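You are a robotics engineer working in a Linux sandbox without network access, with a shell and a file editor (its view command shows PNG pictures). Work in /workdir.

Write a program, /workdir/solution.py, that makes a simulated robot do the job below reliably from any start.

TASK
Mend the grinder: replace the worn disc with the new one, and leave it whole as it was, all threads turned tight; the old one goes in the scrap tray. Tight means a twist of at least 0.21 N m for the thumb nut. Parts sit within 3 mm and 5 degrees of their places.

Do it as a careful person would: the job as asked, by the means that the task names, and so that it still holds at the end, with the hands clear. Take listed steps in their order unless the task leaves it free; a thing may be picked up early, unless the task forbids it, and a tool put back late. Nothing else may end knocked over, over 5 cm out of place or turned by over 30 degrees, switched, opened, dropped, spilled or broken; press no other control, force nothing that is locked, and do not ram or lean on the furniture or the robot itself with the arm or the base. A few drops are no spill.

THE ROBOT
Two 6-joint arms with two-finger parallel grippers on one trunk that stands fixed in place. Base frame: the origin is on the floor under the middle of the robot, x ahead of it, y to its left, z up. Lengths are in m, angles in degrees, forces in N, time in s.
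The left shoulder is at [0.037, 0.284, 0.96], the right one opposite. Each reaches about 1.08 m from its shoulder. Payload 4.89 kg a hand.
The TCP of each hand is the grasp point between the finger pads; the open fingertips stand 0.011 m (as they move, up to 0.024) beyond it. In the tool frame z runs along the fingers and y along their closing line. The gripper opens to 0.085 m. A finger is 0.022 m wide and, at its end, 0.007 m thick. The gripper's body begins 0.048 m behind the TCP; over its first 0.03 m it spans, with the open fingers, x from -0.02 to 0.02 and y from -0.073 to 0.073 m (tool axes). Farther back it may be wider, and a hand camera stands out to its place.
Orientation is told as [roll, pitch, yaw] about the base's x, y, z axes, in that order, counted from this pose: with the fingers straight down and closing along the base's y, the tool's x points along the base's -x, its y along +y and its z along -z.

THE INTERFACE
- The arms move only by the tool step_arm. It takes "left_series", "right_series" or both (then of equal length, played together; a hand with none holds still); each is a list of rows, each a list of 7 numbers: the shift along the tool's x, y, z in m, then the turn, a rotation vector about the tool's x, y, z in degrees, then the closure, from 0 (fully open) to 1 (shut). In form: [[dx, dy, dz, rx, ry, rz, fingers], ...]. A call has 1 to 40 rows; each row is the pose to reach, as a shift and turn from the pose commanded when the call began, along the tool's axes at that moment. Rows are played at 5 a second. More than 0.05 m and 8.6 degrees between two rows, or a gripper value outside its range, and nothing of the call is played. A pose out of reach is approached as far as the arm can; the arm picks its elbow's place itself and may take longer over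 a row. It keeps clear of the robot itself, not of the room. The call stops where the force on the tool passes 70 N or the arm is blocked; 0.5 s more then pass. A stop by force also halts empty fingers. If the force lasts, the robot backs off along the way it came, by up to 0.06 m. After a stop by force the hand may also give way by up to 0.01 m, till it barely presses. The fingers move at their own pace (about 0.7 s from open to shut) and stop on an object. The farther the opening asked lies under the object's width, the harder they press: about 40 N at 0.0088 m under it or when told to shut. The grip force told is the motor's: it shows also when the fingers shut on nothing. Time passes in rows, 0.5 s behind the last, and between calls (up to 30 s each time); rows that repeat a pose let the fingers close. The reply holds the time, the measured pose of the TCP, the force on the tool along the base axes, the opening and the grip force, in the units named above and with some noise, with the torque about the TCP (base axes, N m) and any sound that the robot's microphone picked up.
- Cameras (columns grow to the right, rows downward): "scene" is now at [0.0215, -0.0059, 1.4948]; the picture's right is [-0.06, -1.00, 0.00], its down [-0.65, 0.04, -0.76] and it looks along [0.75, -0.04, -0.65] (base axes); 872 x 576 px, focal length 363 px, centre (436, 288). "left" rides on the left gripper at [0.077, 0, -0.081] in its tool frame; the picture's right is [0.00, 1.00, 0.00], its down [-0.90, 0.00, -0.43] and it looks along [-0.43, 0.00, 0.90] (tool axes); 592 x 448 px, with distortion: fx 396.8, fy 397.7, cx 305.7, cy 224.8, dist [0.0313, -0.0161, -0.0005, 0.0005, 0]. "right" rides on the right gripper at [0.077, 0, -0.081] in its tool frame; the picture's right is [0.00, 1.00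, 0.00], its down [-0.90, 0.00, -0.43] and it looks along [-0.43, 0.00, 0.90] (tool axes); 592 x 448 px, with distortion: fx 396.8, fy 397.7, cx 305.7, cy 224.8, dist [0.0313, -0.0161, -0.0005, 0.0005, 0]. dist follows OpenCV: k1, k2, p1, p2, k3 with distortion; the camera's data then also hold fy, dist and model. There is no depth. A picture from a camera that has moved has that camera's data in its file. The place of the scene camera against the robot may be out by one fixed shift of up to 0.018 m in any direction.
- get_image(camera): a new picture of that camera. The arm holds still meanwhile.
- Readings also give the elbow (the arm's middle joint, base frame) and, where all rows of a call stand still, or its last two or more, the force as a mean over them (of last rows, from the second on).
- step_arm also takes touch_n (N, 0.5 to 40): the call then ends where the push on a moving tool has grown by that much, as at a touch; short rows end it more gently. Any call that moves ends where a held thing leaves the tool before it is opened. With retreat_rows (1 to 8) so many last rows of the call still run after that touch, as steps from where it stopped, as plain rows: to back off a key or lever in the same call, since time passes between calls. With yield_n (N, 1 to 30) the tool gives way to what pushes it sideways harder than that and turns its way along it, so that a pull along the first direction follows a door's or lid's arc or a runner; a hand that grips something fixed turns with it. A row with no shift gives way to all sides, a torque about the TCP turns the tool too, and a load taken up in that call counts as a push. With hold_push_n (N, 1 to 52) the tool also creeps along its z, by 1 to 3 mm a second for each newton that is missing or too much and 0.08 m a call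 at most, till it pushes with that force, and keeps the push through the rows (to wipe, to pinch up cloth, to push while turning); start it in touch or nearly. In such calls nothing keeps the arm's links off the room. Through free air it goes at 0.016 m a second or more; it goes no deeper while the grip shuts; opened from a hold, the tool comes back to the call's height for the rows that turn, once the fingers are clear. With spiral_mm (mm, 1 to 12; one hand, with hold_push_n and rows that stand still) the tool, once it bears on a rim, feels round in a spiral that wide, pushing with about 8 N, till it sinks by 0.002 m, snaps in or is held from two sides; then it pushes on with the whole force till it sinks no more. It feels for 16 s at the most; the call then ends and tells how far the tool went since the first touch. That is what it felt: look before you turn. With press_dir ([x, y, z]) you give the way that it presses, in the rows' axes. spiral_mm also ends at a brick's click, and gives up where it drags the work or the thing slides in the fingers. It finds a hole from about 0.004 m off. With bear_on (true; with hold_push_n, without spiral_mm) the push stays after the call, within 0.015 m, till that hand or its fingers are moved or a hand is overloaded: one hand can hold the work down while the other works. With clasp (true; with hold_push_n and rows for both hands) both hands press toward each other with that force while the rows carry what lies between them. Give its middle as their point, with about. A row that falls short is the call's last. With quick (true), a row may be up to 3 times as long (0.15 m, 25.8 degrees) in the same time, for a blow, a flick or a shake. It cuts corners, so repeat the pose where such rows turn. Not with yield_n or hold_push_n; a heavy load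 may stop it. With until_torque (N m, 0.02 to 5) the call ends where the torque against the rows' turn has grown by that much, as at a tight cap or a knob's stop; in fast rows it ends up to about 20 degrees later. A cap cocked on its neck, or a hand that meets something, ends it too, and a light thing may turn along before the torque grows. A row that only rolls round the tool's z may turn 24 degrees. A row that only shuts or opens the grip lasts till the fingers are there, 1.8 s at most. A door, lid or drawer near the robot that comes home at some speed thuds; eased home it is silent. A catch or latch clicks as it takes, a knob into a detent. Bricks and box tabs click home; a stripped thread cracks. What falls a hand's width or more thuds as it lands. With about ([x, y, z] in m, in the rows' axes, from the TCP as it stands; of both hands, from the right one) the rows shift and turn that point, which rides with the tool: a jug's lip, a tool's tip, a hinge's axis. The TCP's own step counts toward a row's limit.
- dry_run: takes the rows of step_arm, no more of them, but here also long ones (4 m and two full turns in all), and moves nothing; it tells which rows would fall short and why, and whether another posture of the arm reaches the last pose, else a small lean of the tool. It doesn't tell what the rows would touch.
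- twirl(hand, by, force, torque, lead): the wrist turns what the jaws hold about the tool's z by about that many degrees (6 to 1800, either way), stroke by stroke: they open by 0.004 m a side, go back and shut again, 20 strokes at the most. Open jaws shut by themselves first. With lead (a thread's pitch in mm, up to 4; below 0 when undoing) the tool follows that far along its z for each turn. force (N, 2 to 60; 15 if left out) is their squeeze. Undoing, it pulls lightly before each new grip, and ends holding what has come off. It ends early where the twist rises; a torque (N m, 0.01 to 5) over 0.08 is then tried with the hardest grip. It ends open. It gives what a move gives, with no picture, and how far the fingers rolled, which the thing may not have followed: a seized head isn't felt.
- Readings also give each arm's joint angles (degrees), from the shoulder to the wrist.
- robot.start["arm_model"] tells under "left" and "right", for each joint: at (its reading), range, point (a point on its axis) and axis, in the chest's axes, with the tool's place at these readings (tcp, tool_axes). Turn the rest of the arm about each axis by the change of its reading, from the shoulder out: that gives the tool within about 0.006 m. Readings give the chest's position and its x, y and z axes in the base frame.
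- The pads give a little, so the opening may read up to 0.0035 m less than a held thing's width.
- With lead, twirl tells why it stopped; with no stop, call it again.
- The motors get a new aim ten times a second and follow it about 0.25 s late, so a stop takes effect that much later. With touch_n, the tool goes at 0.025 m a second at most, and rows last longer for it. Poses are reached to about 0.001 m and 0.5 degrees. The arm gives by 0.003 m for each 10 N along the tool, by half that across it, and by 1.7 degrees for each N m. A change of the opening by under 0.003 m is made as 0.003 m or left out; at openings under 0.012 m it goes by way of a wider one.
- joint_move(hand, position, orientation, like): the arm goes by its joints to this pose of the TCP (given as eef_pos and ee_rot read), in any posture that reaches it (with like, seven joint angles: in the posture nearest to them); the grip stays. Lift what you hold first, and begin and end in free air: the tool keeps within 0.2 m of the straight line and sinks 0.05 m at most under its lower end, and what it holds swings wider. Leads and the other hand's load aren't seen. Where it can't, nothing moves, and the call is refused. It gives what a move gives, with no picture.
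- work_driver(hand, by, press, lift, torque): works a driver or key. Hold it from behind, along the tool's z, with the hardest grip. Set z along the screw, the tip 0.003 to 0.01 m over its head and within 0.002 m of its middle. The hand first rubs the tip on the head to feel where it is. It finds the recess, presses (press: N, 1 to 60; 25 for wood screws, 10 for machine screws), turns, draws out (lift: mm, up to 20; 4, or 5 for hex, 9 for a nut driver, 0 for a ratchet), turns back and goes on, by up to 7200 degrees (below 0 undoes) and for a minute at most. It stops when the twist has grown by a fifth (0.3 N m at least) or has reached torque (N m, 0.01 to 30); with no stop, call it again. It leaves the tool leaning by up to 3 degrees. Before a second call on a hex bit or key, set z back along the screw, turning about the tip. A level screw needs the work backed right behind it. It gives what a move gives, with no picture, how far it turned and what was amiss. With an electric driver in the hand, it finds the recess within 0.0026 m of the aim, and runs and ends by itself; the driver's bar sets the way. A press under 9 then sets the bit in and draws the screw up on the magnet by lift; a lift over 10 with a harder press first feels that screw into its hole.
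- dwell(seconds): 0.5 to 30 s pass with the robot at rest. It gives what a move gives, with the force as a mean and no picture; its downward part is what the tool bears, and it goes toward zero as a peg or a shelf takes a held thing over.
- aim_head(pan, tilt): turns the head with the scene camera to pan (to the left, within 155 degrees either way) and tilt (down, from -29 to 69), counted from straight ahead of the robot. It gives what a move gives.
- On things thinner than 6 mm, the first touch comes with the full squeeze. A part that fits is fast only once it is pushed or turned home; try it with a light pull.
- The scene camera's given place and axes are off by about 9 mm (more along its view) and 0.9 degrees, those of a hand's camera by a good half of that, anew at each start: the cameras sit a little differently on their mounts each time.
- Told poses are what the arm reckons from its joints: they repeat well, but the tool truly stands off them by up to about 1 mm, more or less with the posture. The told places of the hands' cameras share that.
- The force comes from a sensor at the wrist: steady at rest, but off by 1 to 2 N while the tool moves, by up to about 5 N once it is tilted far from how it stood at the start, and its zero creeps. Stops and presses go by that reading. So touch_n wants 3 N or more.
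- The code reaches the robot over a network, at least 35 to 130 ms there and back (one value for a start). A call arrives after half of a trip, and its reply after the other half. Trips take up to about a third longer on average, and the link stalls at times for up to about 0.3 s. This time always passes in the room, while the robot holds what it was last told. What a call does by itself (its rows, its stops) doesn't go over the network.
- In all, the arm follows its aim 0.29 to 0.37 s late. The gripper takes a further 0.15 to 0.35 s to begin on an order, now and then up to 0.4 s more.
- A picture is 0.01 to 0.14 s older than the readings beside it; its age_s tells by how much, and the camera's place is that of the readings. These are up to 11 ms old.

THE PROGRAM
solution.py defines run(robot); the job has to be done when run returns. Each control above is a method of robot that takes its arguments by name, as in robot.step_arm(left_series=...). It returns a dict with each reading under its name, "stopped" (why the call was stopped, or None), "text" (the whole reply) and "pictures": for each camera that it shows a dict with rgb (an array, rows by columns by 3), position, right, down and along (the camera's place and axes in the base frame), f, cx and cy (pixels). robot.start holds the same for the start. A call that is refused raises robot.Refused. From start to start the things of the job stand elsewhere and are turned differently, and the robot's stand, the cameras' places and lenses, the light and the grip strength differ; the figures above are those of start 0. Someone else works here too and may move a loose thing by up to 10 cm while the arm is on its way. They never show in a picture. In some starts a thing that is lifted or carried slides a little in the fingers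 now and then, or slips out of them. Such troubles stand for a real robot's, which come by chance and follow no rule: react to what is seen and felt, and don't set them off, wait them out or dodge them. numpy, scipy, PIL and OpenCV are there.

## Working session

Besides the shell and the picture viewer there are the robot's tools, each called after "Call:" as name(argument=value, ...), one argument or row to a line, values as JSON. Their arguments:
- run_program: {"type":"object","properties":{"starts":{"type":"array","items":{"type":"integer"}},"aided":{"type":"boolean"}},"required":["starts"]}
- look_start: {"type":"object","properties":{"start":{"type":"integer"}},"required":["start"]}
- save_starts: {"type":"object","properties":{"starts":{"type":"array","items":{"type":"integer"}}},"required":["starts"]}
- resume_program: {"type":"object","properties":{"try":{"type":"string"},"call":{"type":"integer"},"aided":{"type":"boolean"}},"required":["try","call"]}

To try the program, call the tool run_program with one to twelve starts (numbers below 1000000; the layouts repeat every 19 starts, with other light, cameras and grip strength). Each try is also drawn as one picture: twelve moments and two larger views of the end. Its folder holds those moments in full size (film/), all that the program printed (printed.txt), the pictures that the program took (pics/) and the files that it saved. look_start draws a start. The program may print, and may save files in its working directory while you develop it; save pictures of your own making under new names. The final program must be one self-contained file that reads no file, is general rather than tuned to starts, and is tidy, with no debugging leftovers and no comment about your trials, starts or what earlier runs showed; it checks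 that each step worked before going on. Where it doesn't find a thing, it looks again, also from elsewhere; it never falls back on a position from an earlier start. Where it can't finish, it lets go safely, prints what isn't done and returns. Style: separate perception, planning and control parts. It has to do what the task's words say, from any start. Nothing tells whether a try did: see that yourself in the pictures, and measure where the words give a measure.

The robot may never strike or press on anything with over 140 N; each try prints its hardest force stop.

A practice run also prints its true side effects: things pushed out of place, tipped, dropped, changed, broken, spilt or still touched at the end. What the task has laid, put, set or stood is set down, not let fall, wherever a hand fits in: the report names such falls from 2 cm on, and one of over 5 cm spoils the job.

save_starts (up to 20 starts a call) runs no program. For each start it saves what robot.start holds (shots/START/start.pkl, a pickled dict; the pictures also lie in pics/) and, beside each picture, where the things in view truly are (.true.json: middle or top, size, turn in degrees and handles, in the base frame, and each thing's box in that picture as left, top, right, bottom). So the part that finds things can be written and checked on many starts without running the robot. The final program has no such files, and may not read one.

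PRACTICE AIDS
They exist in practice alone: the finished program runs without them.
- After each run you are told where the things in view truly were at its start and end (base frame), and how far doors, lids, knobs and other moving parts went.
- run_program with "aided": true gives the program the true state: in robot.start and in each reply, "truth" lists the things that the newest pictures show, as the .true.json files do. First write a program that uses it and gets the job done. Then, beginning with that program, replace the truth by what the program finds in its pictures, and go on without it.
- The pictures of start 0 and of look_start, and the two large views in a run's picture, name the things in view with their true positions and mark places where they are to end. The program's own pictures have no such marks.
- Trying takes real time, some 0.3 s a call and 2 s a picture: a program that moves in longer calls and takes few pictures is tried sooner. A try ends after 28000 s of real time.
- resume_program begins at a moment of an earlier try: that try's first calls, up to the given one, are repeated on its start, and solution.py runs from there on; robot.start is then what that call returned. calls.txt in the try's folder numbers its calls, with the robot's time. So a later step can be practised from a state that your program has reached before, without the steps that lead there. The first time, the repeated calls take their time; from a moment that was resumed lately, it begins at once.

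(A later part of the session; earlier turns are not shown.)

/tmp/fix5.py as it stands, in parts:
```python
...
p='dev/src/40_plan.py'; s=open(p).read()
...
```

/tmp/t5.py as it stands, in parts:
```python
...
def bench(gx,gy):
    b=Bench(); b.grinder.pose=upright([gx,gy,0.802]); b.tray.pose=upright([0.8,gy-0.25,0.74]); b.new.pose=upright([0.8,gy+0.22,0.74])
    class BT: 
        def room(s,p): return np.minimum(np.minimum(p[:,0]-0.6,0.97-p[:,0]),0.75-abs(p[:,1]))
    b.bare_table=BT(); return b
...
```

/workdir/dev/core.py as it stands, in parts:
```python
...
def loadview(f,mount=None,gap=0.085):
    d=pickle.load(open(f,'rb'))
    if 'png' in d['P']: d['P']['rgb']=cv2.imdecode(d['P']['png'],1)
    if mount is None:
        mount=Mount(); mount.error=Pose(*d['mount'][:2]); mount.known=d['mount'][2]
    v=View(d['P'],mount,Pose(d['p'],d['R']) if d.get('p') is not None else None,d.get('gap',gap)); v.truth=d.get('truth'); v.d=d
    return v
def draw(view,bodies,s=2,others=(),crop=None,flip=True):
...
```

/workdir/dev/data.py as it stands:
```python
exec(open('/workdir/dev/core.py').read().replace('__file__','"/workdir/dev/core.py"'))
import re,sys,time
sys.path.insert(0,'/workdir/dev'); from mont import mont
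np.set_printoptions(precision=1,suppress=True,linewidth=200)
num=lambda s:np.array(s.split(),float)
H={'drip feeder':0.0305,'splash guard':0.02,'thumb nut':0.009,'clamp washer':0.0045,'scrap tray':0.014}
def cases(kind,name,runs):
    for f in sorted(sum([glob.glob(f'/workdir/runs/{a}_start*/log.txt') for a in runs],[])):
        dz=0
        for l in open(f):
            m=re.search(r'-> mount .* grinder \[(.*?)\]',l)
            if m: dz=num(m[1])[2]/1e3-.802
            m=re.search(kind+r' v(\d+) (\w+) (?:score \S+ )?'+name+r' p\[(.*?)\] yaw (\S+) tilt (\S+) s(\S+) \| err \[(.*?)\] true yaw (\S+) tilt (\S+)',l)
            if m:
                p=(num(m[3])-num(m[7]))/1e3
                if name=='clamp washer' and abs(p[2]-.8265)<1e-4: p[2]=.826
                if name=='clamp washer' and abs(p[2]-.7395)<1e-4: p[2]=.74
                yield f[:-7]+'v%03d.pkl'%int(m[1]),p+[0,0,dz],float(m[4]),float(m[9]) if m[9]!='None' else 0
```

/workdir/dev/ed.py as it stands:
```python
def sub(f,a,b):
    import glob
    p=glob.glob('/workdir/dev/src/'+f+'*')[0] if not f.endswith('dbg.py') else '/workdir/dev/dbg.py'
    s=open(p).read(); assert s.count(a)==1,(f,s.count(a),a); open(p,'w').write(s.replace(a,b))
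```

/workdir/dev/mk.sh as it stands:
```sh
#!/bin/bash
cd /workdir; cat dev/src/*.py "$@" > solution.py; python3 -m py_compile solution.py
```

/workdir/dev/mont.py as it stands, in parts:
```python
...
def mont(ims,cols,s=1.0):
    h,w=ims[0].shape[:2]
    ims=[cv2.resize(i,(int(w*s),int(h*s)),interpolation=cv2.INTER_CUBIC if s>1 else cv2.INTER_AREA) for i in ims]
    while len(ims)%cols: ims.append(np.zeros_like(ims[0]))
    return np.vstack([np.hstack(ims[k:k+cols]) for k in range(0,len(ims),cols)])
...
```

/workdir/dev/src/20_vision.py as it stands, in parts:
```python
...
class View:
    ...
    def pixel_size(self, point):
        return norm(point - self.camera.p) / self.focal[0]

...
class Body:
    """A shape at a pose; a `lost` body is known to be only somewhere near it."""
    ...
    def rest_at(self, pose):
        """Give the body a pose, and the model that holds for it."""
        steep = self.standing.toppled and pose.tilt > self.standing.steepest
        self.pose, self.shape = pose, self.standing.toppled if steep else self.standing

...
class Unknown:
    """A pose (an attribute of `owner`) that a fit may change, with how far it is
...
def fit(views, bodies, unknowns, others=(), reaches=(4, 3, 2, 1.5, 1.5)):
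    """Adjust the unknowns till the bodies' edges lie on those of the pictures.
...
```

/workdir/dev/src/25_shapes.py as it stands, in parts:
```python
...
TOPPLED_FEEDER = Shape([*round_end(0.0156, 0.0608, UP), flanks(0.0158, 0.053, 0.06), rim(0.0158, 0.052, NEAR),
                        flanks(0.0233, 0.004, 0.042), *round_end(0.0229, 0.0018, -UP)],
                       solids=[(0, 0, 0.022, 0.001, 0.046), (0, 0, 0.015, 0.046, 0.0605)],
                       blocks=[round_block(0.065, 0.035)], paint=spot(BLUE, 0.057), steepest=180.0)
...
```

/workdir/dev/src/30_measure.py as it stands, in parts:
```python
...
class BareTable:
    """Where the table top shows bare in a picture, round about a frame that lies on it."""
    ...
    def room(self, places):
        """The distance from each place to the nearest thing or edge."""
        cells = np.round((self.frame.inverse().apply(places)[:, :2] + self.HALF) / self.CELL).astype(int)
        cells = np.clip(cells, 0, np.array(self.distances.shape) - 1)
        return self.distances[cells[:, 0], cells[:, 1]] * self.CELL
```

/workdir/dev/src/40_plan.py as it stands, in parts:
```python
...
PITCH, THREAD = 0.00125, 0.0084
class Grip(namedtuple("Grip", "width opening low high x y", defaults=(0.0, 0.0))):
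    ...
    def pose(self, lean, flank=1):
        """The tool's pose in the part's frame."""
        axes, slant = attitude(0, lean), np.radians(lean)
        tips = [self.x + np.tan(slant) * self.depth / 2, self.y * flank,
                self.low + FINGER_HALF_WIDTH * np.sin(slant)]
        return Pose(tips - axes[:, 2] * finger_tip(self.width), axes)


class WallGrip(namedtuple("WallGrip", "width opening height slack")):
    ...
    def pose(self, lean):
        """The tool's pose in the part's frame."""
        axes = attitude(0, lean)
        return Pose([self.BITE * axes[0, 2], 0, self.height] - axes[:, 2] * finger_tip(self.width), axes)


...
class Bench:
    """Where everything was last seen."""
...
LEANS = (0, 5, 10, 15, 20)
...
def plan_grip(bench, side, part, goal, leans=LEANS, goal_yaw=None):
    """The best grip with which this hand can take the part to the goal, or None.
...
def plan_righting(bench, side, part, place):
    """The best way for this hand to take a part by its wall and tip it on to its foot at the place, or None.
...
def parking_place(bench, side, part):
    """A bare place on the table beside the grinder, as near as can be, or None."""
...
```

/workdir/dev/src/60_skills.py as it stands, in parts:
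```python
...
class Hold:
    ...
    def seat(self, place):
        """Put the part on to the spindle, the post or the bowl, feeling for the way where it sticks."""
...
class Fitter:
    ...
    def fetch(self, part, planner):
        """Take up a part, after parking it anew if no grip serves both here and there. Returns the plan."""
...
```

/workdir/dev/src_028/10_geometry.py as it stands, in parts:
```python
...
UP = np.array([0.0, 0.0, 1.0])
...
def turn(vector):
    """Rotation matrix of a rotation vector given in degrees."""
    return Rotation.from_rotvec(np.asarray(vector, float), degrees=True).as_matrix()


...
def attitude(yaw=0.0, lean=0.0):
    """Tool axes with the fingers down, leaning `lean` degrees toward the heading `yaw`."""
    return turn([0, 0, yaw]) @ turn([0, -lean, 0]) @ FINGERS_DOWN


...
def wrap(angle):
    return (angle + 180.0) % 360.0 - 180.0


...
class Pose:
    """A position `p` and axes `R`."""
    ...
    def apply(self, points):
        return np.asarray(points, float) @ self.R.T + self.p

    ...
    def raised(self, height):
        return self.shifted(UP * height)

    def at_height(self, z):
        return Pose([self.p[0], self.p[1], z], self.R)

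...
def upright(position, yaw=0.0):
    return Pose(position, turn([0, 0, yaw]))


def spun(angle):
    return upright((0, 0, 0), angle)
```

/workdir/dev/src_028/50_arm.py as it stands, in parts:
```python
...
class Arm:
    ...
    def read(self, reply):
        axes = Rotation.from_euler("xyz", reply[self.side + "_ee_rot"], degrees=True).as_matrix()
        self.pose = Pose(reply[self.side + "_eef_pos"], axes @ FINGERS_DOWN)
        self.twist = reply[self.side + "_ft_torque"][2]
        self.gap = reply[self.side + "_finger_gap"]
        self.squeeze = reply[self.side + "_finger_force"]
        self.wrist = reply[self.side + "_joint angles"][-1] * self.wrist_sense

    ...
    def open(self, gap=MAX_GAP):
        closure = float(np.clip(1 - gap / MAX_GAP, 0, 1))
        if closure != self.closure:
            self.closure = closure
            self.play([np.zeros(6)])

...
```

```bash
cd /workdir && grep -l "didn't take" runs/*/printed.txt; sed -n 426,436p runs/031_start8/calls.txt | cut -c1-300; sed -n '/MISHAP in screw_on/,$p' runs/031_start8/log.txt | grep -v twist | cut -c1-330 | sed -n '2,3p;26,52p'
```

```text
runs/031_start8/printed.txt
426 892.4 s get_image
427 894.0 s step_arm
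428 897.7 s step_arm
429 904.8 s step_arm
430 906.1 s step_arm
431 906.2 s get_image
432 906.2 s get_image
433 907.5 s step_arm
434 908.5 s step_arm
435 909.8 s step_arm
436 910.9 s step_arm
 906.1 #431    TRUTH scene new disc [800, 50, 814] y133.0 t0; clamp washer [800, 49, 831] y-91.0 t0; splash guard [730, -361, 760] y-90.0 t0; drip feeder [819, 274, 771] y68.0 t0; thumb nut [800, 50, 851] y-26.0 t0; worn disc [893, -159, 756] y-69.0 t0; lap scrap [892, -159, 744] y-63.0 tNone; scrap tray [892, -159, 754] y-63.0 
 906.1 #432    TRUTH left new disc [800, 50, 814] y133.0 t0; clamp washer [800, 49, 831] y-91.0 t0; splash guard [730, -361, 760] y-90.0 t0; drip feeder [819, 274, 771] y68.0 t0; thumb nut [800, 50, 851] y-26.0 t0; worn disc [893, -159, 756] y-69.0 t0; lap scrap [892, -159, 744] y-63.0 tNone; scrap tray [892, -159, 754] y-63.0 t
 962.7 #464    . left [800.6  50.1 870.9] gap 0.0304 F [0.1, 0.0, 1.2] {'touch_n': 4.0} row 3 (left hand): touch; the commanded pose now lies on the row's line, as far along as the tool g 
 976.1 #470 screw_on
 976.1 #470 choose thumb nut 
 984.1 #472   detect v133 True score 0.76 thumb nut p[799.6  49.3 843.2] yaw -157.7 tilt 0.4 s0.79 | err [-0.4 -0.7  0.2] true yaw -23.0 tilt 0 0.1s
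 984.1 #472   -> left lean 0 yaw -0 goal [800.1  49.4 843.2] yaw -68
 987.8 #475   detect v134 True score 0.74 thumb nut p[799.9  49.5 842.8] yaw -157.7 tilt 0.4 s0.78 | err [-0.2 -0.5 -0.2] true yaw -23.0 tilt 0 0.1s
 995.2 #480   regrip thumb nut p[801.   50.2 843. ] yaw -161.4 tilt 0.2 s1.00 | err [ 1.1  0.1 -0. ] true yaw -23.0 tilt 0 zero 0.03
 999.8 #482    . left [800.4  49.6 871. ] gap 0.0291 F [0.2, 0.1, 0.2] {'touch_n': 6.0} row 3 (left hand): touch; the commanded pose now lies on the row's line, as far along as the tool g 
1007.6 #487   regrip thumb nut p[800.6  50.  842.7] yaw -161.4 tilt 0.1 s1.00 | err [ 0.6  0.1 -0.3] true yaw -22.0 tilt 0 zero 0.02
1013.9 #491   held v137 True thumb nut p[800.7  49.9 848.2] yaw -17.1 tilt 0.4 s0.90 | err [-0.3 -0.2  0.2] true yaw 122.0 tilt 0 change [ 0.2 -0.2 -1. ] [ 0. -0.  0.] 0.6s
1015.8 #492 seat [800.1  49.4 843.2]
1018.5 #494   held v138 True thumb nut p[800.7  49.6 881.6] yaw -67.4 tilt 0.3 s1.00 | err [-0.4 -0.3  0.6] true yaw 72.0 tilt 0 change [ 0.1 -0.   0.1] [-0.  -0.4 -0. ] 0.0s
1020.1 #495 lower [800.1  49.4 843.2]
1023.8 #496    . left [800.   49.6 870.6] gap 0.0301 F [-2.5, -0.4, -3.6] {'touch_n': 4.0} row 15 (left hand): touch; the commanded pose now lies on the row's line, as far along as the tool  
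1023.8 #496   -> high -0.2
1023.8 #496   -> thumb nut p[799.9  49.4 843. ] yaw -67.6 tilt 0.2 s1.00 | err [ -1.1  -0.6 -38. ] true yaw 72.0 tilt 0
1028.3 #498    . left [800.1  49.6 870.7] gap 0.0301 F [-0.9, -0.2, -0.8] {'touch_n': 6.0} row 3 (left hand): touch; the commanded pose now lies on the row's line, as far along as the tool g 
1035.8 #503   regrip thumb nut p[800.3  49.4 843.2] yaw 126.4 tilt 0.2 s0.93 | err [ 0.3 -0.6  1.2] true yaw -13.0 tilt 0 zero 0.03
1047.2 #509   regrip thumb nut p[800.1  49.5 841.8] yaw 126.8 tilt 0.1 s0.97 | err [ 0.1 -0.5  0.8] true yaw 59.0 tilt 0 zero 0.02
1059.9 #515   regrip thumb nut p[800.1  49.3 841. ] yaw 126.6 tilt 0.3 s0.95 | err [ 0.1 -0.7  1. ] true yaw 131.0 tilt 0 zero 0.03
1071.0 #521   regrip thumb nut p[799.9  49.5 839.6] yaw 126.9 tilt 0.1 s0.97 | err [-0.1 -0.5  0.6] true yaw -157.0 tilt 0 zero 0.01
1083.4 #527   regrip thumb nut p[800.2  49.2 838.6] yaw 126.6 tilt 0.1 s0.98 | err [ 0.2 -0.7  0.6] true yaw -85.0 tilt 0 zero 0.03
1094.9 #533   regrip thumb nut p[800.   49.5 837.8] yaw 126.7 tilt 0.2 s0.92 | err [ 0.1 -0.6  0.8] true yaw -12.0 tilt 0 zero 0.02
1105.3 #539   regrip thumb nut p[799.9  50.  836.6] yaw 82.7 tilt 0.3 s0.95 | err [-0.1 -0.   0.6] true yaw 60.0 tilt 0 zero 0.03
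1120.8 #545   regrip thumb nut p[800.   49.8 836.1] yaw 83.0 tilt 0.2 s0.95 | err [ 0.  -0.2  0.1] true yaw -140.0 tilt 0 zero 0.02
1130.2 #546    . left [799.9  49.6 862.6] gap 0.0301 F [1.1, -0.2, 0.2] {'until_torque': 0.12} row 40 (left hand): the torque grew by the amount asked; the commanded pose is now the measured one 
1130.2 #546 tighten
```

```bash
cd /workdir && cat /tmp/t5.py; cat > /tmp/t11.py <<'EOF'
exec(open('/workdir/dev/data.py').read())
b=Bench(); b.grinder.pose=upright([0.8,0,0.802]); b.guard.pose=b.grinder.pose; b.nut.pose=b.grinder.pose*b.nut.seat
b.new.pose=Pose([0.787,0.216,0.74]); b.tray.pose=upright([0.787,-0.262,0.74],-20)
for n in (21,31,35):
    v=loadview('runs/031_start9/v%03d.pkl'%n); print(v.tool)
    b.bare_table=BareTable(v,b.grinder.pose.at_height(b.table))
    b.feeder.rest_at(Pose([0.7445,-0.4531,0.7626],spun(158).R@turn([0,90.4,0])@spun(90).R))
    for side in ('right','left'):
        pl=parking_place(b,side,b.feeder); t=time.time(); p=pl and plan_righting(b,side,b.feeder,pl)
        print(n,side,pl and pl.p,p and p.cost,'%.1fs'%(time.time()-t))
EOF
python3 /tmp/t11.py
```

```text
exec(open('/workdir/dev/data.py').read())
print(posture('left',Pose([0.5214,0.2046,1.1372],attitude())).wrist,posture('right',Pose([0.5772,-0.2163,1.1178],attitude(60))).wrist)
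rng=np.random.default_rng(1)
def bench(gx,gy):
    b=Bench(); b.grinder.pose=upright([gx,gy,0.802]); b.tray.pose=upright([0.8,gy-0.25,0.74]); b.new.pose=upright([0.8,gy+0.22,0.74])
    class BT: 
        def room(s,p): return np.minimum(np.minimum(p[:,0]-0.6,0.97-p[:,0]),0.75-abs(p[:,1]))
    b.bare_table=BT(); return b
for name in ('nut','feeder'):
  for tilt in (90,180):
    n=0;S=[]
    for k in range(30):
        b=bench(*[(0.8,0),(0.8,-0.1),(0.85,0.1)][k%3]); part=getattr(b,name); part.pose=None
        while True:
            p=np.array([rng.uniform(0.66,0.93),rng.uniform(-0.5,0.5),0.74])
            if b.room(p[None])[0]>0.065: break
        part.rest_at(Pose(p+UP*(part.wall_grip.width/2 if tilt==90 else part.height),spun(rng.uniform(0,360)).R@turn([0,tilt,0])@spun(rng.uniform(0,360)).R))
        t=time.time(); P=[plan_righting(b,s,part,parking_place(b,s,part)) for s in ('left','right')]
        P=min(filter(None,P),key=lambda p:p.cost,default=None)
        if not P: print('  none',p,heading(part.pose.R[:,2])); continue
        t1,t2=part.pose*P.held.inverse(),P.goal*P.held.inverse()
        if k<5: print('  %s %s pick tilt %.0f wrist %.0f; set tilt %.0f head %.0f wrist %.0f cam %s; part %.0f; clear %.1f %.1f  %.1fs'%(P.side,p*1e3,180-t1.tilt,posture(P.side,t1).wrist,180-t2.tilt,heading(t2.R[:,2]),posture(P.side,t2).wrist,'up' if t2.R[2,0]>0 else 'down',P.goal.tilt,*[1e3*headroom(b,t,hand_underside(P.grip.opening),part) for t in (t1,t2)],time.time()-t))
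        S.append(min(1e3*headroom(b,t,hand_underside(P.grip.opening),part) for t in (t1,t2)))
    print(name,tilt,len(S),'least clearances',np.sort(S)[:5])
None
21 right None None 0.0s
21 left [0.7 0.4 0.7] None 0.0s
None
31 right None None 0.0s
31 left [0.7 0.4 0.7] None 0.0s
None
35 right [ 0.7 -0.6  0.7] 154.90037102832883 0.7s
35 left [0.7 0.4 0.7] None 0.0s
```

```bash
cd /workdir && cat > /tmp/fix9.py <<'EOF'
import sys; sys.path.insert(0,'dev')
from ed import sub
sub('40', '''    """The best way for this hand to stand a part on a bare place of the table, or None."""
    place = parking_place(bench, side, part)
    plan = place and plan_grip(bench, side, part, place)
    return plan or (place and part.wall_grip and plan_righting(bench, side, part, place))
''', '''    """The best way for this hand to stand a part on a bare place of the table, or None.
    Where no such place serves, a toppled part is stood up where it lies."""
    place = parking_place(bench, side, part)
    plan = place and plan_grip(bench, side, part, place)
    if place and part.wall_grip and not plan:
        plan = plan_righting(bench, side, part, place)
    here = Pose(part.pose.apply(UP * part.height / 2)).at_height(bench.table)
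    if part.toppled and not plan and bench.room(here.p, but=part) > part.radius + 0.01:
        plan = plan_righting(bench, side, part, here)
    return plan
''')
sub('40', '''def plan_grip(bench, side, part, goal, leans=LEANS, goal_yaw=None):
    """The best grip with which this hand can take the part to the goal, or None.
    A round part may be gripped from any side and set down turned, or at the tool's `goal_yaw`."""
''', '''def plan_grip(bench, side, part, goal, leans=LEANS):
    """The best grip with which this hand can take the part to the goal, or None.
    A round part may be gripped from any side and set down turned."""
''')
sub('40', '''            twist = abs(wrap(end_spin - spin)) if goal_yaw is None else 2 * abs(last - goal_yaw)
''', '''            twist = abs(wrap(end_spin - spin))
''')
sub('60', '''        plan = self.fetch(nut, lambda hand: hand == side and plan_grip(self.bench, side, nut, seat.raised(THREAD),
                                                                       leans=(0,), goal_yaw=90.0))
        self.hold.seat(plan.goal)
''', '''        top = seat.raised(THREAD)
        self.fetch(nut, lambda hand: hand == side and plan_grip(self.bench, side, nut, top, leans=(0,)))
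        wound_back = Pose(R=attitude(90)) * self.hold.held
        self.hold.seat(upright(top.p, wound_back.yaw))
''')
sub('60', "self.arm.aim.raised(0.005), force=6.0, pace=0.0025)", "self.arm.aim.raised(0.007), force=6.0, pace=0.002)")
EOF
python3 /tmp/fix9.py && sed -i 's/pl=parking_place(b,side,b.feeder); t=time.time(); p=pl and plan_righting(b,side,b.feeder,pl)/t=time.time(); p=plan_parking(b,side,b.feeder); pl=p and p.goal/' /tmp/t11.py && python3 /tmp/t11.py; cat dev/inject.py
```

```text
None
21 right [ 0.7 -0.4  0.7] 156.3485051606433 0.8s
21 left None None 0.1s
None
31 right [ 0.7 -0.4  0.7] 156.3485051606433 0.8s
31 left None None 0.1s
None
35 right [ 0.7 -0.6  0.7] 154.90037102832883 0.8s
35 left None None 0.1s


# ===== development only: let parts fall in mid-carry to exercise the recovery =====
import random as _random
_SALT=2; _PROB=0.5; _ONLY=None
_I=dict(rng=None,armed=None,seen=set())
_carry=Hold.carry
def _carry_inj(s,place):
    if _I['rng'] is None: _I['rng']=_random.Random(int(s.arm.robot.start['pictures']['scene']['rgb'].sum())+_SALT)
    key=(s.part.name,bool(place.p[2]>s.bench.table+0.02))
    if key not in _I['seen'] and (_ONLY is None or key in _ONLY):
        _I['seen'].add(key)
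        if _I['rng'].random()<(_PROB if key!=('drip feeder',False) else 0.15): _I['armed']=s
    return _carry(s,place)
Hold.carry=_carry_inj
_play=Arm.play
def _play_inj(s,steps,**o):
    hold=_I['armed']
    if hold is None: return _play(s,steps,**o)
    _I['armed']=None
    n=len(steps); k=_I['rng'].randrange(0,max(1,n-2 if _I['rng'].random()<0.5 else min(n-2,7)))
    op=1-hold.part.grip.opening/MAX_GAP
    rows=[[*map(float,st),1.0 if i<k else op] for i,st in enumerate(steps[:k+3])]
    s.read(s.robot.step_arm(**{s.side+'_series':rows}))
    s.aim=s.aim.nudged(steps[:k+3][-1])
    log('INJECT',hold.part.name,'row',k,'of',n,(s.aim*hold.held).p*1e3)
    s.shut()
    return False
Arm.play=_play_inj
_tg=Thread.tighten
def _tighten_probe(s):
    r=_tg(s)
    if 0:
        _I['probed']=True
        zero=s.regrip(0.0); out=[]
        for _ in range(22):
            s.arm.roll(-1.0,PITCH); out.append(round(s.arm.twist-zero,2))
        log('LOOSEN',out)
        return False
    return r
Thread.tighten=_tighten_probe
```

```bash
cd /workdir && dev/mk.sh dev/dbg.py dev/topple.py
```

```text
(no output)
```

Call:
run_program(
  starts=[10,11,12,13,14,15,16,17],
  aided=true,
)

```text
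start 10: the program ran to its end; ended at 1035 s after 510 calls; force stops 0; side effects: none; picture: runs/032_start10/film.png
truly, at the start (base frame, m): new disc middle [0.829, 0.187, 0.752], turned -32.0 degrees; clamp washer middle [0.8, 0.0, 0.831], turned -90.0 degrees; splash guard middle [0.8, 0.0, 0.822], turned -90.0 degrees; drip feeder middle [0.865, -0.005, 0.89], turned -90.0 degrees; thumb nut middle [0.8, 0.0, 0.844], turned -90.0 degrees; worn disc middle [0.8, 0.0, 0.814], turned -90.0 degrees; lap scrap top [0.773, -0.22, 0.744], turned -77.0 degrees
truly, at the end (base frame, m): new disc middle [0.8, 0.0, 0.814], turned -23.0 degrees; clamp washer middle [0.8, 0.0, 0.831], turned -90.0 degrees; splash guard middle [0.801, 0.0, 0.822], turned -91.0 degrees; drip feeder middle [0.865, -0.005, 0.89], turned -90.0 degrees; thumb nut middle [0.8, 0.0, 0.844], turned -50.0 degrees; worn disc middle [0.773, -0.22, 0.756], turned -74.0 degrees; lap scrap top [0.773, -0.22, 0.744], turned -77.0 degrees
Trying again: the drip feeder isn't in the fingers.
Trying again: the place for the drip feeder isn't clear.
Trying again: the right arm was stopped on its way.
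The thumb nut took a twist of 0.36 N m.
The grinder is whole again with the new disc, and the worn one is in the scrap tray.

start 11: the program ran to its end; ended at 1035 s after 501 calls; force stops 0; side effects: none; picture: runs/032_start11/film.png
truly, at the start (base frame, m): new disc middle [0.849, 0.294, 0.752], turned 49.0 degrees; clamp washer middle [0.8, -0.05, 0.831], turned -90.0 degrees; splash guard middle [0.8, -0.05, 0.822], turned -90.0 degrees; drip feeder middle [0.865, -0.055, 0.89], turned -90.0 degrees; thumb nut middle [0.8, -0.05, 0.844], turned -90.0 degrees; worn disc middle [0.8, -0.05, 0.814], turned -90.0 degrees; lap scrap top [0.852, -0.322, 0.744], turned -105.0 degrees; scrap tray middle [0.852, -0.322, 0.754], turned -105.0 degrees
truly, at the end (base frame, m): new disc middle [0.8, -0.05, 0.814], turned 50.0 degrees; clamp washer middle [0.8, -0.05, 0.831], turned -90.0 degrees; splash guard middle [0.801, -0.05, 0.822], turned -90.0 degrees; drip feeder middle [0.865, -0.055, 0.89], turned -90.0 degrees; thumb nut middle [0.8, -0.05, 0.844], turned 6.0 degrees; worn disc middle [0.852, -0.322, 0.756], turned -105.0 degrees; lap scrap top [0.852, -0.322, 0.744], turned -105.0 degrees
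Trying again: the drip feeder isn't in the fingers.
Trying again: the thumb nut isn't in the fingers.
The thumb nut took a twist of 0.44 N m.
The grinder is whole again with the new disc, and the worn one is in the scrap tray.

start 12: the program ran to its end; ended at 409 s after 152 calls; force stops 0; side effects: none; picture: runs/032_start12/film.png
truly, at the start (base frame, m): new disc middle [0.761, 0.145, 0.752], turned 39.0 degrees; clamp washer middle [0.8, -0.05, 0.831], turned -90.0 degrees; splash guard middle [0.8, -0.05, 0.822], turned -90.0 degrees; drip feeder middle [0.865, -0.055, 0.89], turned -90.0 degrees; thumb nut middle [0.8, -0.05, 0.844], turned -90.0 degrees; worn disc middle [0.8, -0.05, 0.814], turned -90.0 degrees; lap scrap top [0.744, -0.246, 0.744], turned -89.0 degrees; scrap tray middle [0.744, -0.246, 0.754], turned -89.0 degrees
truly, at the end (base frame, m): new disc middle [0.761, 0.145, 0.752], turned 39.0 degrees; clamp washer middle [0.8, -0.05, 0.831], turned -90.0 degrees; splash guard middle [0.8, -0.05, 0.822], turned -90.0 degrees; drip feeder middle [0.697, -0.44, 0.775], turned -85.0 degrees; thumb nut middle [0.8, -0.05, 0.844], turned -90.0 degrees; worn disc middle [0.8, -0.05, 0.814], turned -90.0 degrees; lap scrap top [0.744, -0.246, 0.744], turned -89.0 degrees
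Trying again: the drip feeder isn't in the fingers.
Trying again: the drip feeder has been moved.
Stopped: the drip feeder is nowhere to be found. Not done: take the drip feeder off; take the splash guard off; measure the spindle; take the thumb nut off; take the clamp washer off; lay the worn disc in the scrap tray; put the new disc on; put the clamp washer on; screw the thumb nut tight; put the splash guard on; put the drip feeder on; make sure that the worn disc is still in the tray.

start 13: the program ran to its end; ended at 1078 s after 508 calls; force stops 0; side effects: none; picture: runs/032_start13/film.png
truly, at the start (base frame, m): new disc middle [0.786, 0.321, 0.752], turned -39.0 degrees; clamp washer middle [0.8, 0.1, 0.831], turned -90.0 degrees; splash guard middle [0.8, 0.1, 0.822], turned -90.0 degrees; drip feeder middle [0.865, 0.095, 0.89], turned -90.0 degrees; thumb nut middle [0.8, 0.1, 0.844], turned -90.0 degrees; worn disc middle [0.8, 0.1, 0.814], turned -90.0 degrees; lap scrap top [0.734, -0.144, 0.744], turned -82.0 degrees
truly, at the end (base frame, m): new disc middle [0.8, 0.1, 0.814], turned -40.0 degrees; clamp washer middle [0.799, 0.1, 0.831], turned -90.0 degrees; splash guard middle [0.8, 0.1, 0.822], turned -87.0 degrees; drip feeder middle [0.865, 0.095, 0.89], turned -90.0 degrees; thumb nut middle [0.8, 0.1, 0.844], turned 24.0 degrees; worn disc middle [0.734, -0.144, 0.756], turned -90.0 degrees; lap scrap top [0.734, -0.144, 0.744], turned -82.0 degrees
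Trying again: the drip feeder isn't in the fingers.
Trying again: the drip feeder has been moved.
The thumb nut took a twist of 0.36 N m.
The grinder is whole again with the new disc, and the worn one is in the scrap tray.

start 14: the program ran to its end; ended at 943 s after 453 calls; force stops 0; side effects: none; picture: runs/032_start14/film.png
truly, at the start (base frame, m): new disc middle [0.803, 0.165, 0.752], turned 157.0 degrees; clamp washer middle [0.8, 0.0, 0.831], turned -90.0 degrees; splash guard middle [0.8, 0.0, 0.822], turned -90.0 degrees; drip feeder middle [0.865, -0.005, 0.89], turned -90.0 degrees; thumb nut middle [0.8, 0.0, 0.844], turned -90.0 degrees; worn disc middle [0.8, 0.0, 0.814], turned -90.0 degrees; lap scrap top [0.837, -0.269, 0.744], turned -89.0 degrees; scrap tray middle [0.837, -0.269, 0.754], turned -89.0 degrees
truly, at the end (base frame, m): new disc middle [0.8, 0.0, 0.814], turned 157.0 degrees; clamp washer middle [0.8, 0.0, 0.831], turned -95.0 degrees; splash guard middle [0.801, 0.0, 0.822], turned -91.0 degrees; drip feeder middle [0.865, -0.005, 0.89], turned -90.0 degrees; thumb nut middle [0.8, 0.0, 0.844], turned 31.0 degrees; worn disc middle [0.838, -0.269, 0.756], turned -90.0 degrees; lap scrap top [0.837, -0.269, 0.744], turned -89.0 degrees
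Trying again: the drip feeder isn't in the fingers.
The thumb nut took a twist of 0.35 N m.
The grinder is whole again with the new disc, and the worn one is in the scrap tray.

start 15: the program ran to its end; ended at 1063 s after 518 calls; force stops 0; side effects: none; picture: runs/032_start15/film.png
truly, at the start (base frame, m): new disc middle [0.822, 0.213, 0.752], turned 8.0 degrees; clamp washer middle [0.8, -0.05, 0.831], turned -90.0 degrees; splash guard middle [0.8, -0.05, 0.822], turned -90.0 degrees; drip feeder middle [0.865, -0.055, 0.89], turned -90.0 degrees; thumb nut middle [0.8, -0.05, 0.844], turned -90.0 degrees; worn disc middle [0.8, -0.05, 0.814], turned -90.0 degrees; lap scrap top [0.79, -0.296, 0.744], turned -83.0 degrees; scrap tray middle [0.79, -0.296, 0.754], turned -83.0 degrees
truly, at the end (base frame, m): new disc middle [0.8, -0.05, 0.814], turned 10.0 degrees; clamp washer middle [0.8, -0.05, 0.831], turned -95.0 degrees; splash guard middle [0.8, -0.05, 0.822], turned -100.0 degrees; drip feeder middle [0.865, -0.056, 0.89], turned -90.0 degrees; thumb nut middle [0.8, -0.05, 0.844], turned -73.0 degrees; worn disc middle [0.793, -0.295, 0.756], turned -90.0 degrees; lap scrap top [0.79, -0.296, 0.744], turned -83.0 degrees
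Trying again: the drip feeder isn't in the fingers.
Trying again: the drip feeder isn't in the fingers.
The thumb nut took a twist of 0.40 N m.
Trying again: the drip feeder isn't in the fingers.
The grinder is whole again with the new disc, and the worn one is in the scrap tray.

start 16: the program ran to its end; ended at 878 s after 438 calls; force stops 0; side effects: none; picture: runs/032_start16/film.png
truly, at the start (base frame, m): new disc middle [0.738, 0.263, 0.752], turned 172.0 degrees; clamp washer middle [0.8, 0.0, 0.831], turned -90.0 degrees; splash guard middle [0.8, 0.0, 0.822], turned -90.0 degrees; drip feeder middle [0.865, -0.005, 0.89], turned -90.0 degrees; thumb nut middle [0.8, 0.0, 0.844], turned -90.0 degrees; worn disc middle [0.8, 0.0, 0.814], turned -90.0 degrees; lap scrap top [0.829, -0.279, 0.744], turned -75.0 degrees
truly, at the end (base frame, m): new disc middle [0.799, 0.0, 0.814], turned 171.0 degrees; clamp washer middle [0.8, 0.0, 0.831], turned -91.0 degrees; splash guard middle [0.801, 0.0, 0.822], turned -91.0 degrees; drip feeder middle [0.865, -0.006, 0.89], turned -90.0 degrees; thumb nut middle [0.8, 0.0, 0.844], turned -13.0 degrees; worn disc middle [0.83, -0.279, 0.756], turned -67.0 degrees; lap scrap top [0.829, -0.279, 0.744], turned -75.0 degrees
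Trying again: the right arm was stopped on its way.
The thumb nut took a twist of 0.38 N m.
The grinder is whole again with the new disc, and the worn one is in the scrap tray.

start 17: the program ran to its end; ended at 1078 s after 506 calls; force stops 0; side effects: none; picture: runs/032_start17/film.png
truly, at the start (base frame, m): new disc middle [0.948, 0.338, 0.752], turned 155.0 degrees; clamp washer middle [0.8, 0.1, 0.831], turned -90.0 degrees; splash guard middle [0.8, 0.1, 0.822], turned -90.0 degrees; drip feeder middle [0.865, 0.095, 0.89], turned -90.0 degrees; thumb nut middle [0.8, 0.1, 0.844], turned -90.0 degrees; worn disc middle [0.8, 0.1, 0.814], turned -90.0 degrees; lap scrap top [0.747, -0.131, 0.744], turned -101.0 degrees; scrap tray middle [0.747, -0.131, 0.754], turned -101.0 degrees
truly, at the end (base frame, m): new disc middle [0.8, 0.1, 0.814], turned 157.0 degrees; clamp washer middle [0.8, 0.1, 0.831], turned -90.0 degrees; splash guard middle [0.8, 0.1, 0.822], turned -90.0 degrees; drip feeder middle [0.865, 0.095, 0.89], turned -90.0 degrees; thumb nut middle [0.8, 0.1, 0.844], turned 42.0 degrees; worn disc middle [0.747, -0.131, 0.756], turned -105.0 degrees; lap scrap top [0.747, -0.131, 0.744], turned -101.0 degrees
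Trying again: the drip feeder isn't in the fingers.
Trying again: the drip feeder has been moved.
Trying again: the thumb nut isn't in the fingers.
The thumb nut took a twist of 0.37 N m.
The grinder is whole again with the new disc, and the worn one is in the scrap tray.
```

```bash
cd /workdir && sed -n '/INJECT drip/,$p' runs/032_start12/log.txt | grep -v 'TRUTH\|twist\|False score' | cut -c1-200 | head -32; for s in 13 17; do echo "== $s"; grep -B4 -m1 'MISHAP.*moved' runs/032_start$s/log.txt | cut -c1-200; done
```

```text
 106.1 #53 INJECT drip feeder row [ 737.6 -417.6  791.7]
 106.1 #53   MISHAP in park the drip feeder isn't in the fingers
 106.1 #55 free_hand
 116.7 #61 hunt drip feeder
 131.9 #68   askew v22 True drip feeder p[ 725.7 -422.6  763.1] yaw -80.6 tilt 90.2 s0.77 axis -171 | err [ -0.1  -3.5 -11.7] true yaw -80.0 tilt 90 3 4.3s
 148.7 #74   askew v25 True drip feeder p[ 726.2 -422.4  763. ] yaw -80.7 tilt 90.5 s0.77 axis -171 | err [  0.4  -3.2 -11.9] true yaw -80.0 tilt 90 3 3.9s
 148.7 #74 park drip feeder
 148.7 #74 choose drip feeder 
 165.8 #80   askew v28 True drip feeder p[ 726.4 -422.7  762.8] yaw -80.7 tilt 90.3 s0.79 axis -171 | err [  0.4  -2.8 -17.8] true yaw -80.0 tilt 90 3 3.7s
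 165.8 #80   -> right lean 60 yaw 9 goal [ 706.7 -609.3  747.5] yaw 105 WALL pick 30 set 40 part 20
 178.0 #84   MISHAP in park the drip feeder has been moved
 178.0 #86 free_hand
 184.0 #89 hunt drip feeder
 198.2 #96   askew v33 True drip feeder p[ 726.4 -422.6  762.5] yaw -80.7 tilt 90.6 s0.62 axis -171 | err [  2.5  -6.8 -18. ] true yaw -85.0 tilt 90 3 3.8s
 213.6 #102   askew v36 False drip feeder p[ 876.4 -422.7  789.6] yaw -80.7 tilt 0.0 s0.36 | err [177.6  -2.8  45.1] true yaw -85.0 tilt 90 3 6.0s
 232.8 #108   askew v39 False drip feeder p[ 726.4 -622.7  789.6] yaw -80.7 tilt 0.0 s0.00 | err [  27.6 -202.8   45.1] true yaw -85.0 tilt 90 3 1.4s
 247.8 #114   askew v42 False drip feeder p[ 726.4 -222.7  789.6] yaw -80.7 tilt 0.0 s0.35 | err [ 27.6 197.2  45.1] true yaw -85.0 tilt 90 3 10.1s
 272.6 #120   askew v45 False drip feeder p[ 876.4 -622.7  789.6] yaw -80.7 tilt 0.0 s0.00 | err [ 177.6 -202.8   45.1] true yaw -85.0 tilt 90 3 1.3s
 287.4 #126   askew v48 False drip feeder p[ 876.4 -222.7  789.6] yaw -80.7 tilt 0.0 s0.37 | err [177.6 197.2  45.1] true yaw -85.0 tilt 90 3 9.7s
 309.5 #132   askew v51 True drip feeder p[802.4 -46.8 838.3] yaw 73.0 tilt 139.5 s0.66 axis -92 | err [104.2 388.7  27. ] true yaw -85.0 tilt 90 3 21.0s
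 341.2 #138   askew v54 False drip feeder p[876.4 -22.7 789.6] yaw -80.7 tilt 0.0 s0.39 | err [177.6 397.2  45.1] true yaw -85.0 tilt 90 3 20.6s
 384.9 #145   askew v57 False drip feeder p[726.4 177.3 789.6] yaw -80.7 tilt 0.0 s0.31 | err [ 27.6 597.2  45.1] true yaw -85.0 tilt 90 3 2.2s
 398.4 #151   askew v60 False drip feeder p[876.4 177.3 789.6] yaw -80.7 tilt 0.0 s0.00 | err [177.6 597.2  45.1] true yaw -85.0 tilt 90 3 2.5s
 398.4 #151 free_hand
== 13
 156.7 #78 choose drip feeder 
 169.6 #84   askew v30 True drip feeder p[824.3 472.7 762.8] yaw 106.7 tilt 90.1 s0.84 axis -164 | err [-4.1 11.8  7.5] true yaw -74.0 tilt 90 3 3.8s
 169.6 #84   -> left lean 60 yaw 17 goal [730.1 620.2 747.8] yaw 165 WALL pick 30 set 40 part 20
 180.9 #88   detect v33 False score 0.52 drip feeder p[824.3 472.7 762.8] yaw 106.7 tilt 90.1 s0.51 | err [-4.1 11.8  7.5] true yaw -74.0 tilt 90 0.1s
 180.9 #88   MISHAP in park the drip feeder has been moved
== 17
 167.5 #80 choose drip feeder 
 184.9 #86   askew v31 True drip feeder p[759.7 347.4 763.5] yaw -78.7 tilt 90.2 s0.86 axis -168 | err [-0.7  3.   4.2] true yaw -78.0 tilt 90 3 3.7s
 184.9 #86   -> left lean 60 yaw 15 goal [798.6 529.5 748. ] yaw 133 WALL pick 31 set 40 part 20
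 197.2 #90   detect v34 False score 0.51 drip feeder p[759.7 347.4 763.5] yaw -78.7 tilt 90.2 s0.54 | err [-0.7  3.   4.2] true yaw -78.0 tilt 90 0.1s
 197.2 #90   MISHAP in park the drip feeder has been moved
```

```bash
cd /workdir && for s in 10 16; do echo "== $s"; grep -B5 -m1 'MISHAP.*stopped' runs/032_start$s/log.txt | grep -v TRUTH | cut -c1-290; done; echo == 10 place; grep -B7 -m1 "MISHAP.*isn't clear" runs/032_start10/log.txt | cut -c1-220; echo == 15; grep -B3 "MISHAP in" runs/032_start15/log.txt | grep -v TRUTH | cut -c1-200
```

```text
== 10
 500.5 #244    . right [800.1  -0.3 869.1] gap 0.0304 F [-1.4, -0.3, -0.1] {'touch_n': 6.0} row 4 (right hand): touch; the commanded pose now lies on the row's line, as far along as the tool  
 507.9 #249   regrip thumb nut p[799.9  -0.  842.3] yaw -123.3 tilt 0.1 s1.00 | err [-0.1 -0.1  0.3] true yaw 121.0 tilt 0 zero 0.01
 514.5 #253   held v77 True thumb nut p[800.7  -0.4 850.1] yaw 20.7 tilt 0.3 s0.93 | err [-0.2 -0.4  0.1] true yaw -96.0 tilt 0 change [ 0.3 -0.1 -0.6] [ 0.   0.3 -0. ] 0.0s
 522.6 #256   held v78 True thumb nut p[ 880.  -541.1  782.3] yaw 0.0 tilt 0.5 s1.00 | err [-0.1 -0.   0.3] true yaw -117.0 tilt 1 change [ 0.3 -0.  -2. ] [-0.  -0.5  0. ] 0.0s
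 528.2 #258    . right [ 856.2 -540.5  791.6] gap 0.0 F [-1.8, 0.2, -0.3] {} row 9 (right hand): the held thing left the tool; the commanded pose is now the measured one 
 528.2 #258   MISHAP in park the right arm was stopped on its way
== 16
  74.7 #38   -> right lean 15 yaw 0 goal [ 728.8 -500.7  741.3] yaw -0
  81.9 #42   detect v18 True score 0.72 drip feeder p[845.7  -0.1 859.4] yaw 0.1 tilt 2.0 s0.88 | err [-0.8 -0.1  0.6] true yaw -90.0 tilt 2 0.3s
  86.1 #45   held v19 True drip feeder p[846.   -0.6 859.4] yaw 0.4 tilt 1.9 s0.77 | err [-0.5 -0.7  0.5] true yaw -90.0 tilt 2 change [ 0.4 -0.2 -0.3] [ 0.5 -0.2  0. ] 0.8s
  95.8 #48   held v20 True drip feeder p[ 728.7 -500.6  786.2] yaw 0.1 tilt 0.0 s0.91 | err [ 0.2 -0.5  0.6] true yaw -90.0 tilt 0 change [ 0.   0.2 -0. ] [ 0.2 -0.   0. ] 0.0s
 100.4 #50    . right [ 778.3 -500.3  848.4] gap 0.0 F [0.3, 0.6, -0.3] {} row 11 (right hand): the held thing left the tool; the commanded pose is now the measured one 
 100.4 #50   MISHAP in park the right arm was stopped on its way
== 10 place
 173.4 #84   detect v31 True score 0.72 drip feeder p[ 786.7 -395.4  774.6] yaw -24.2 tilt 105.0 s0.94 | err [ 0.4 -2.4  3.6] true yaw 114.0 tilt 105 0.1s
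 178.3 #87   held v32 True drip feeder p[ 787.3 -395.1  775.9] yaw -24.6 tilt 105.0 s0.76 axis -116 | err [-0.2 -1.2  4.9] true yaw 114.0 tilt 105 change [-0.5  2.1 -0.2] [ 0.2 -0.2  0. ] 0.9s
 185.0 #90   held v33 True drip feeder p[ 714.1 -541.3  798. ] yaw 60.4 tilt 12.9 s0.76 axis -16 | err [-4.5  3.4  2.6] true yaw -42.0 tilt 16 change [ 1.4 -4.6  0.4] [-6.7 -2.1  0. ] 0.9s
 187.4 #91 lower [ 709.6 -540.   748.2]
 191.5 #92    . right [ 717.5 -542.4  805.1] gap 0.0452 F [-1.0, -1.0, -2.2] {'touch_n': 4.0} row 18 (right hand): touch; the commanded pose now lies on the row's line, as far along as the tool 
 191.5 #93   held v34 True drip feeder p[ 707.8 -540.2  755.9] yaw 61.9 tilt 26.8 s0.83 axis -13 | err [-3.8  3.3  0.5] true yaw -43.0 tilt 23 change [-0.9  2.2 -0.3] [ 6.5  2.8 -0. ] 0.9s
 191.5 #93   -> high 7.7
 191.5 #93   MISHAP in park the place for the drip feeder isn't clear
== 15
  86.4 #45   held v19 True drip feeder p[845.8 -50.4 859.4] yaw 0.3 tilt 1.8 s0.94 | err [-0.7 -0.4  0.5] true yaw -90.0 tilt 2 change [-0.6 -0.2  0.6] [ 0.2  0.1 -0. ] 0.0s
  95.0 #48   held v20 True drip feeder p[ 810.8 -531.   785.5] yaw 0.3 tilt 0.3 s0.94 | err [ 0.2 -0.7  1. ] true yaw -90.0 tilt 0 change [ 0. -0. -0.] [-0. -0. -0.] 0.0s
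 105.6 #53 INJECT drip feeder row [ 749.9 -480.1  793.9]
 105.6 #53   MISHAP in park the drip feeder isn't in the fingers
--
 185.0 #86   detect v32 True score 0.71 drip feeder p[ 699.3 -385.4  763.7] yaw -71.6 tilt 90.4 s0.93 | err [ 11.9 -35.6 -10.4] true yaw 109.0 tilt 90 0.1s
 189.9 #89   held v33 True drip feeder p[ 699.4 -385.1  764.2] yaw -71.4 tilt 90.3 s0.81 axis -161 | err [ 11.1 -35.4  -9.8] true yaw 109.0 tilt 90 change [-0.7  0.4  0.1] [-0.2  0.4  0. ] 0.8s
 193.8 #91    . right [ 683.6 -423.4  846.2] gap 0.0 F [0.6, 0.8, 0.1] {} row 6 (right hand): the held thing left the tool; the commanded pose is now the measured one 
 193.8 #91   MISHAP in park the drip feeder isn't in the fingers
--
 976.6 #474   held v136 True drip feeder p[ 823.1 -529.6  740. ] yaw -95.6 tilt 0.4 s0.93 | err [-0.   0.6 -0.5] true yaw 175.0 tilt 0 change [-1.  -0.2 -0.2] [ 0.  -0.1  0. ] 0.0s
 977.8 #475 seat [846.  -50.  859.8]
 979.3 #476    . right [ 825.8 -525.9  818.4] gap 0.0 F [-1.3, -1.5, 1.1] {} row 5 (right hand): the held thing left the tool; the commanded pose is now the measured one 
 979.3 #476   MISHAP in seat the drip feeder isn't in the fingers
 979.3 #476   MISHAP in mount the drip feeder isn't in the fingers
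```

```bash
cd /workdir && grep -A1 'WALL' runs/032_start12/log.txt | cut -c1-140; cat > /tmp/t12.py <<'EOF'
exec(open('/workdir/dev/data.py').read())
T=[('032_start12',(28,29,30,31,33,34,35),[726.4,-422.7,762.8],-171),('032_start13',(30,31,32,33),[824.3,472.7,762.8],-164),('032_start17',(31,32,33,34),[759.7,347.4,763.5],-168)]
ims=[]
for r,ns,p,h in T:
    P=Pose(np.array(p)/1e3,spun(h).R@turn([0,90.2,0]))
    for n in ns:
        v=loadview(f'runs/{r}/v{n:03d}.pkl'); b=Body(TOPPLED_FEEDER,P)
        fit([v],[b],[Unknown(b,[0.001]*3+[1,1,0])],reaches=(2,1.5))
        im=draw(v,[b],2,crop=int(2*0.12/v.pixel_size(b.pose.p))//2*2)
        ims.append(cv2.putText(cv2.resize(im,(280,280),interpolation=cv2.INTER_AREA),'%s v%d %.2f'%(r[-2:],n,b.support),(4,16),0,0.5,(0,255,255),1))
cv2.imwrite('/tmp/m.png',mont(ims,5,1))
EOF
python3 /tmp/t12.py
```

```text
 165.8 #80   -> right lean 60 yaw 9 goal [ 706.7 -609.3  747.5] yaw 105 WALL pick 30 set 40 part 20
 178.0 #84   detect v31 False score 0.45 drip feeder p[ 726.4 -422.7  762.8] yaw -80.7 tilt 90.3 s0.42 | err [  0.4  -2.8 -17.8] true yaw -8
```

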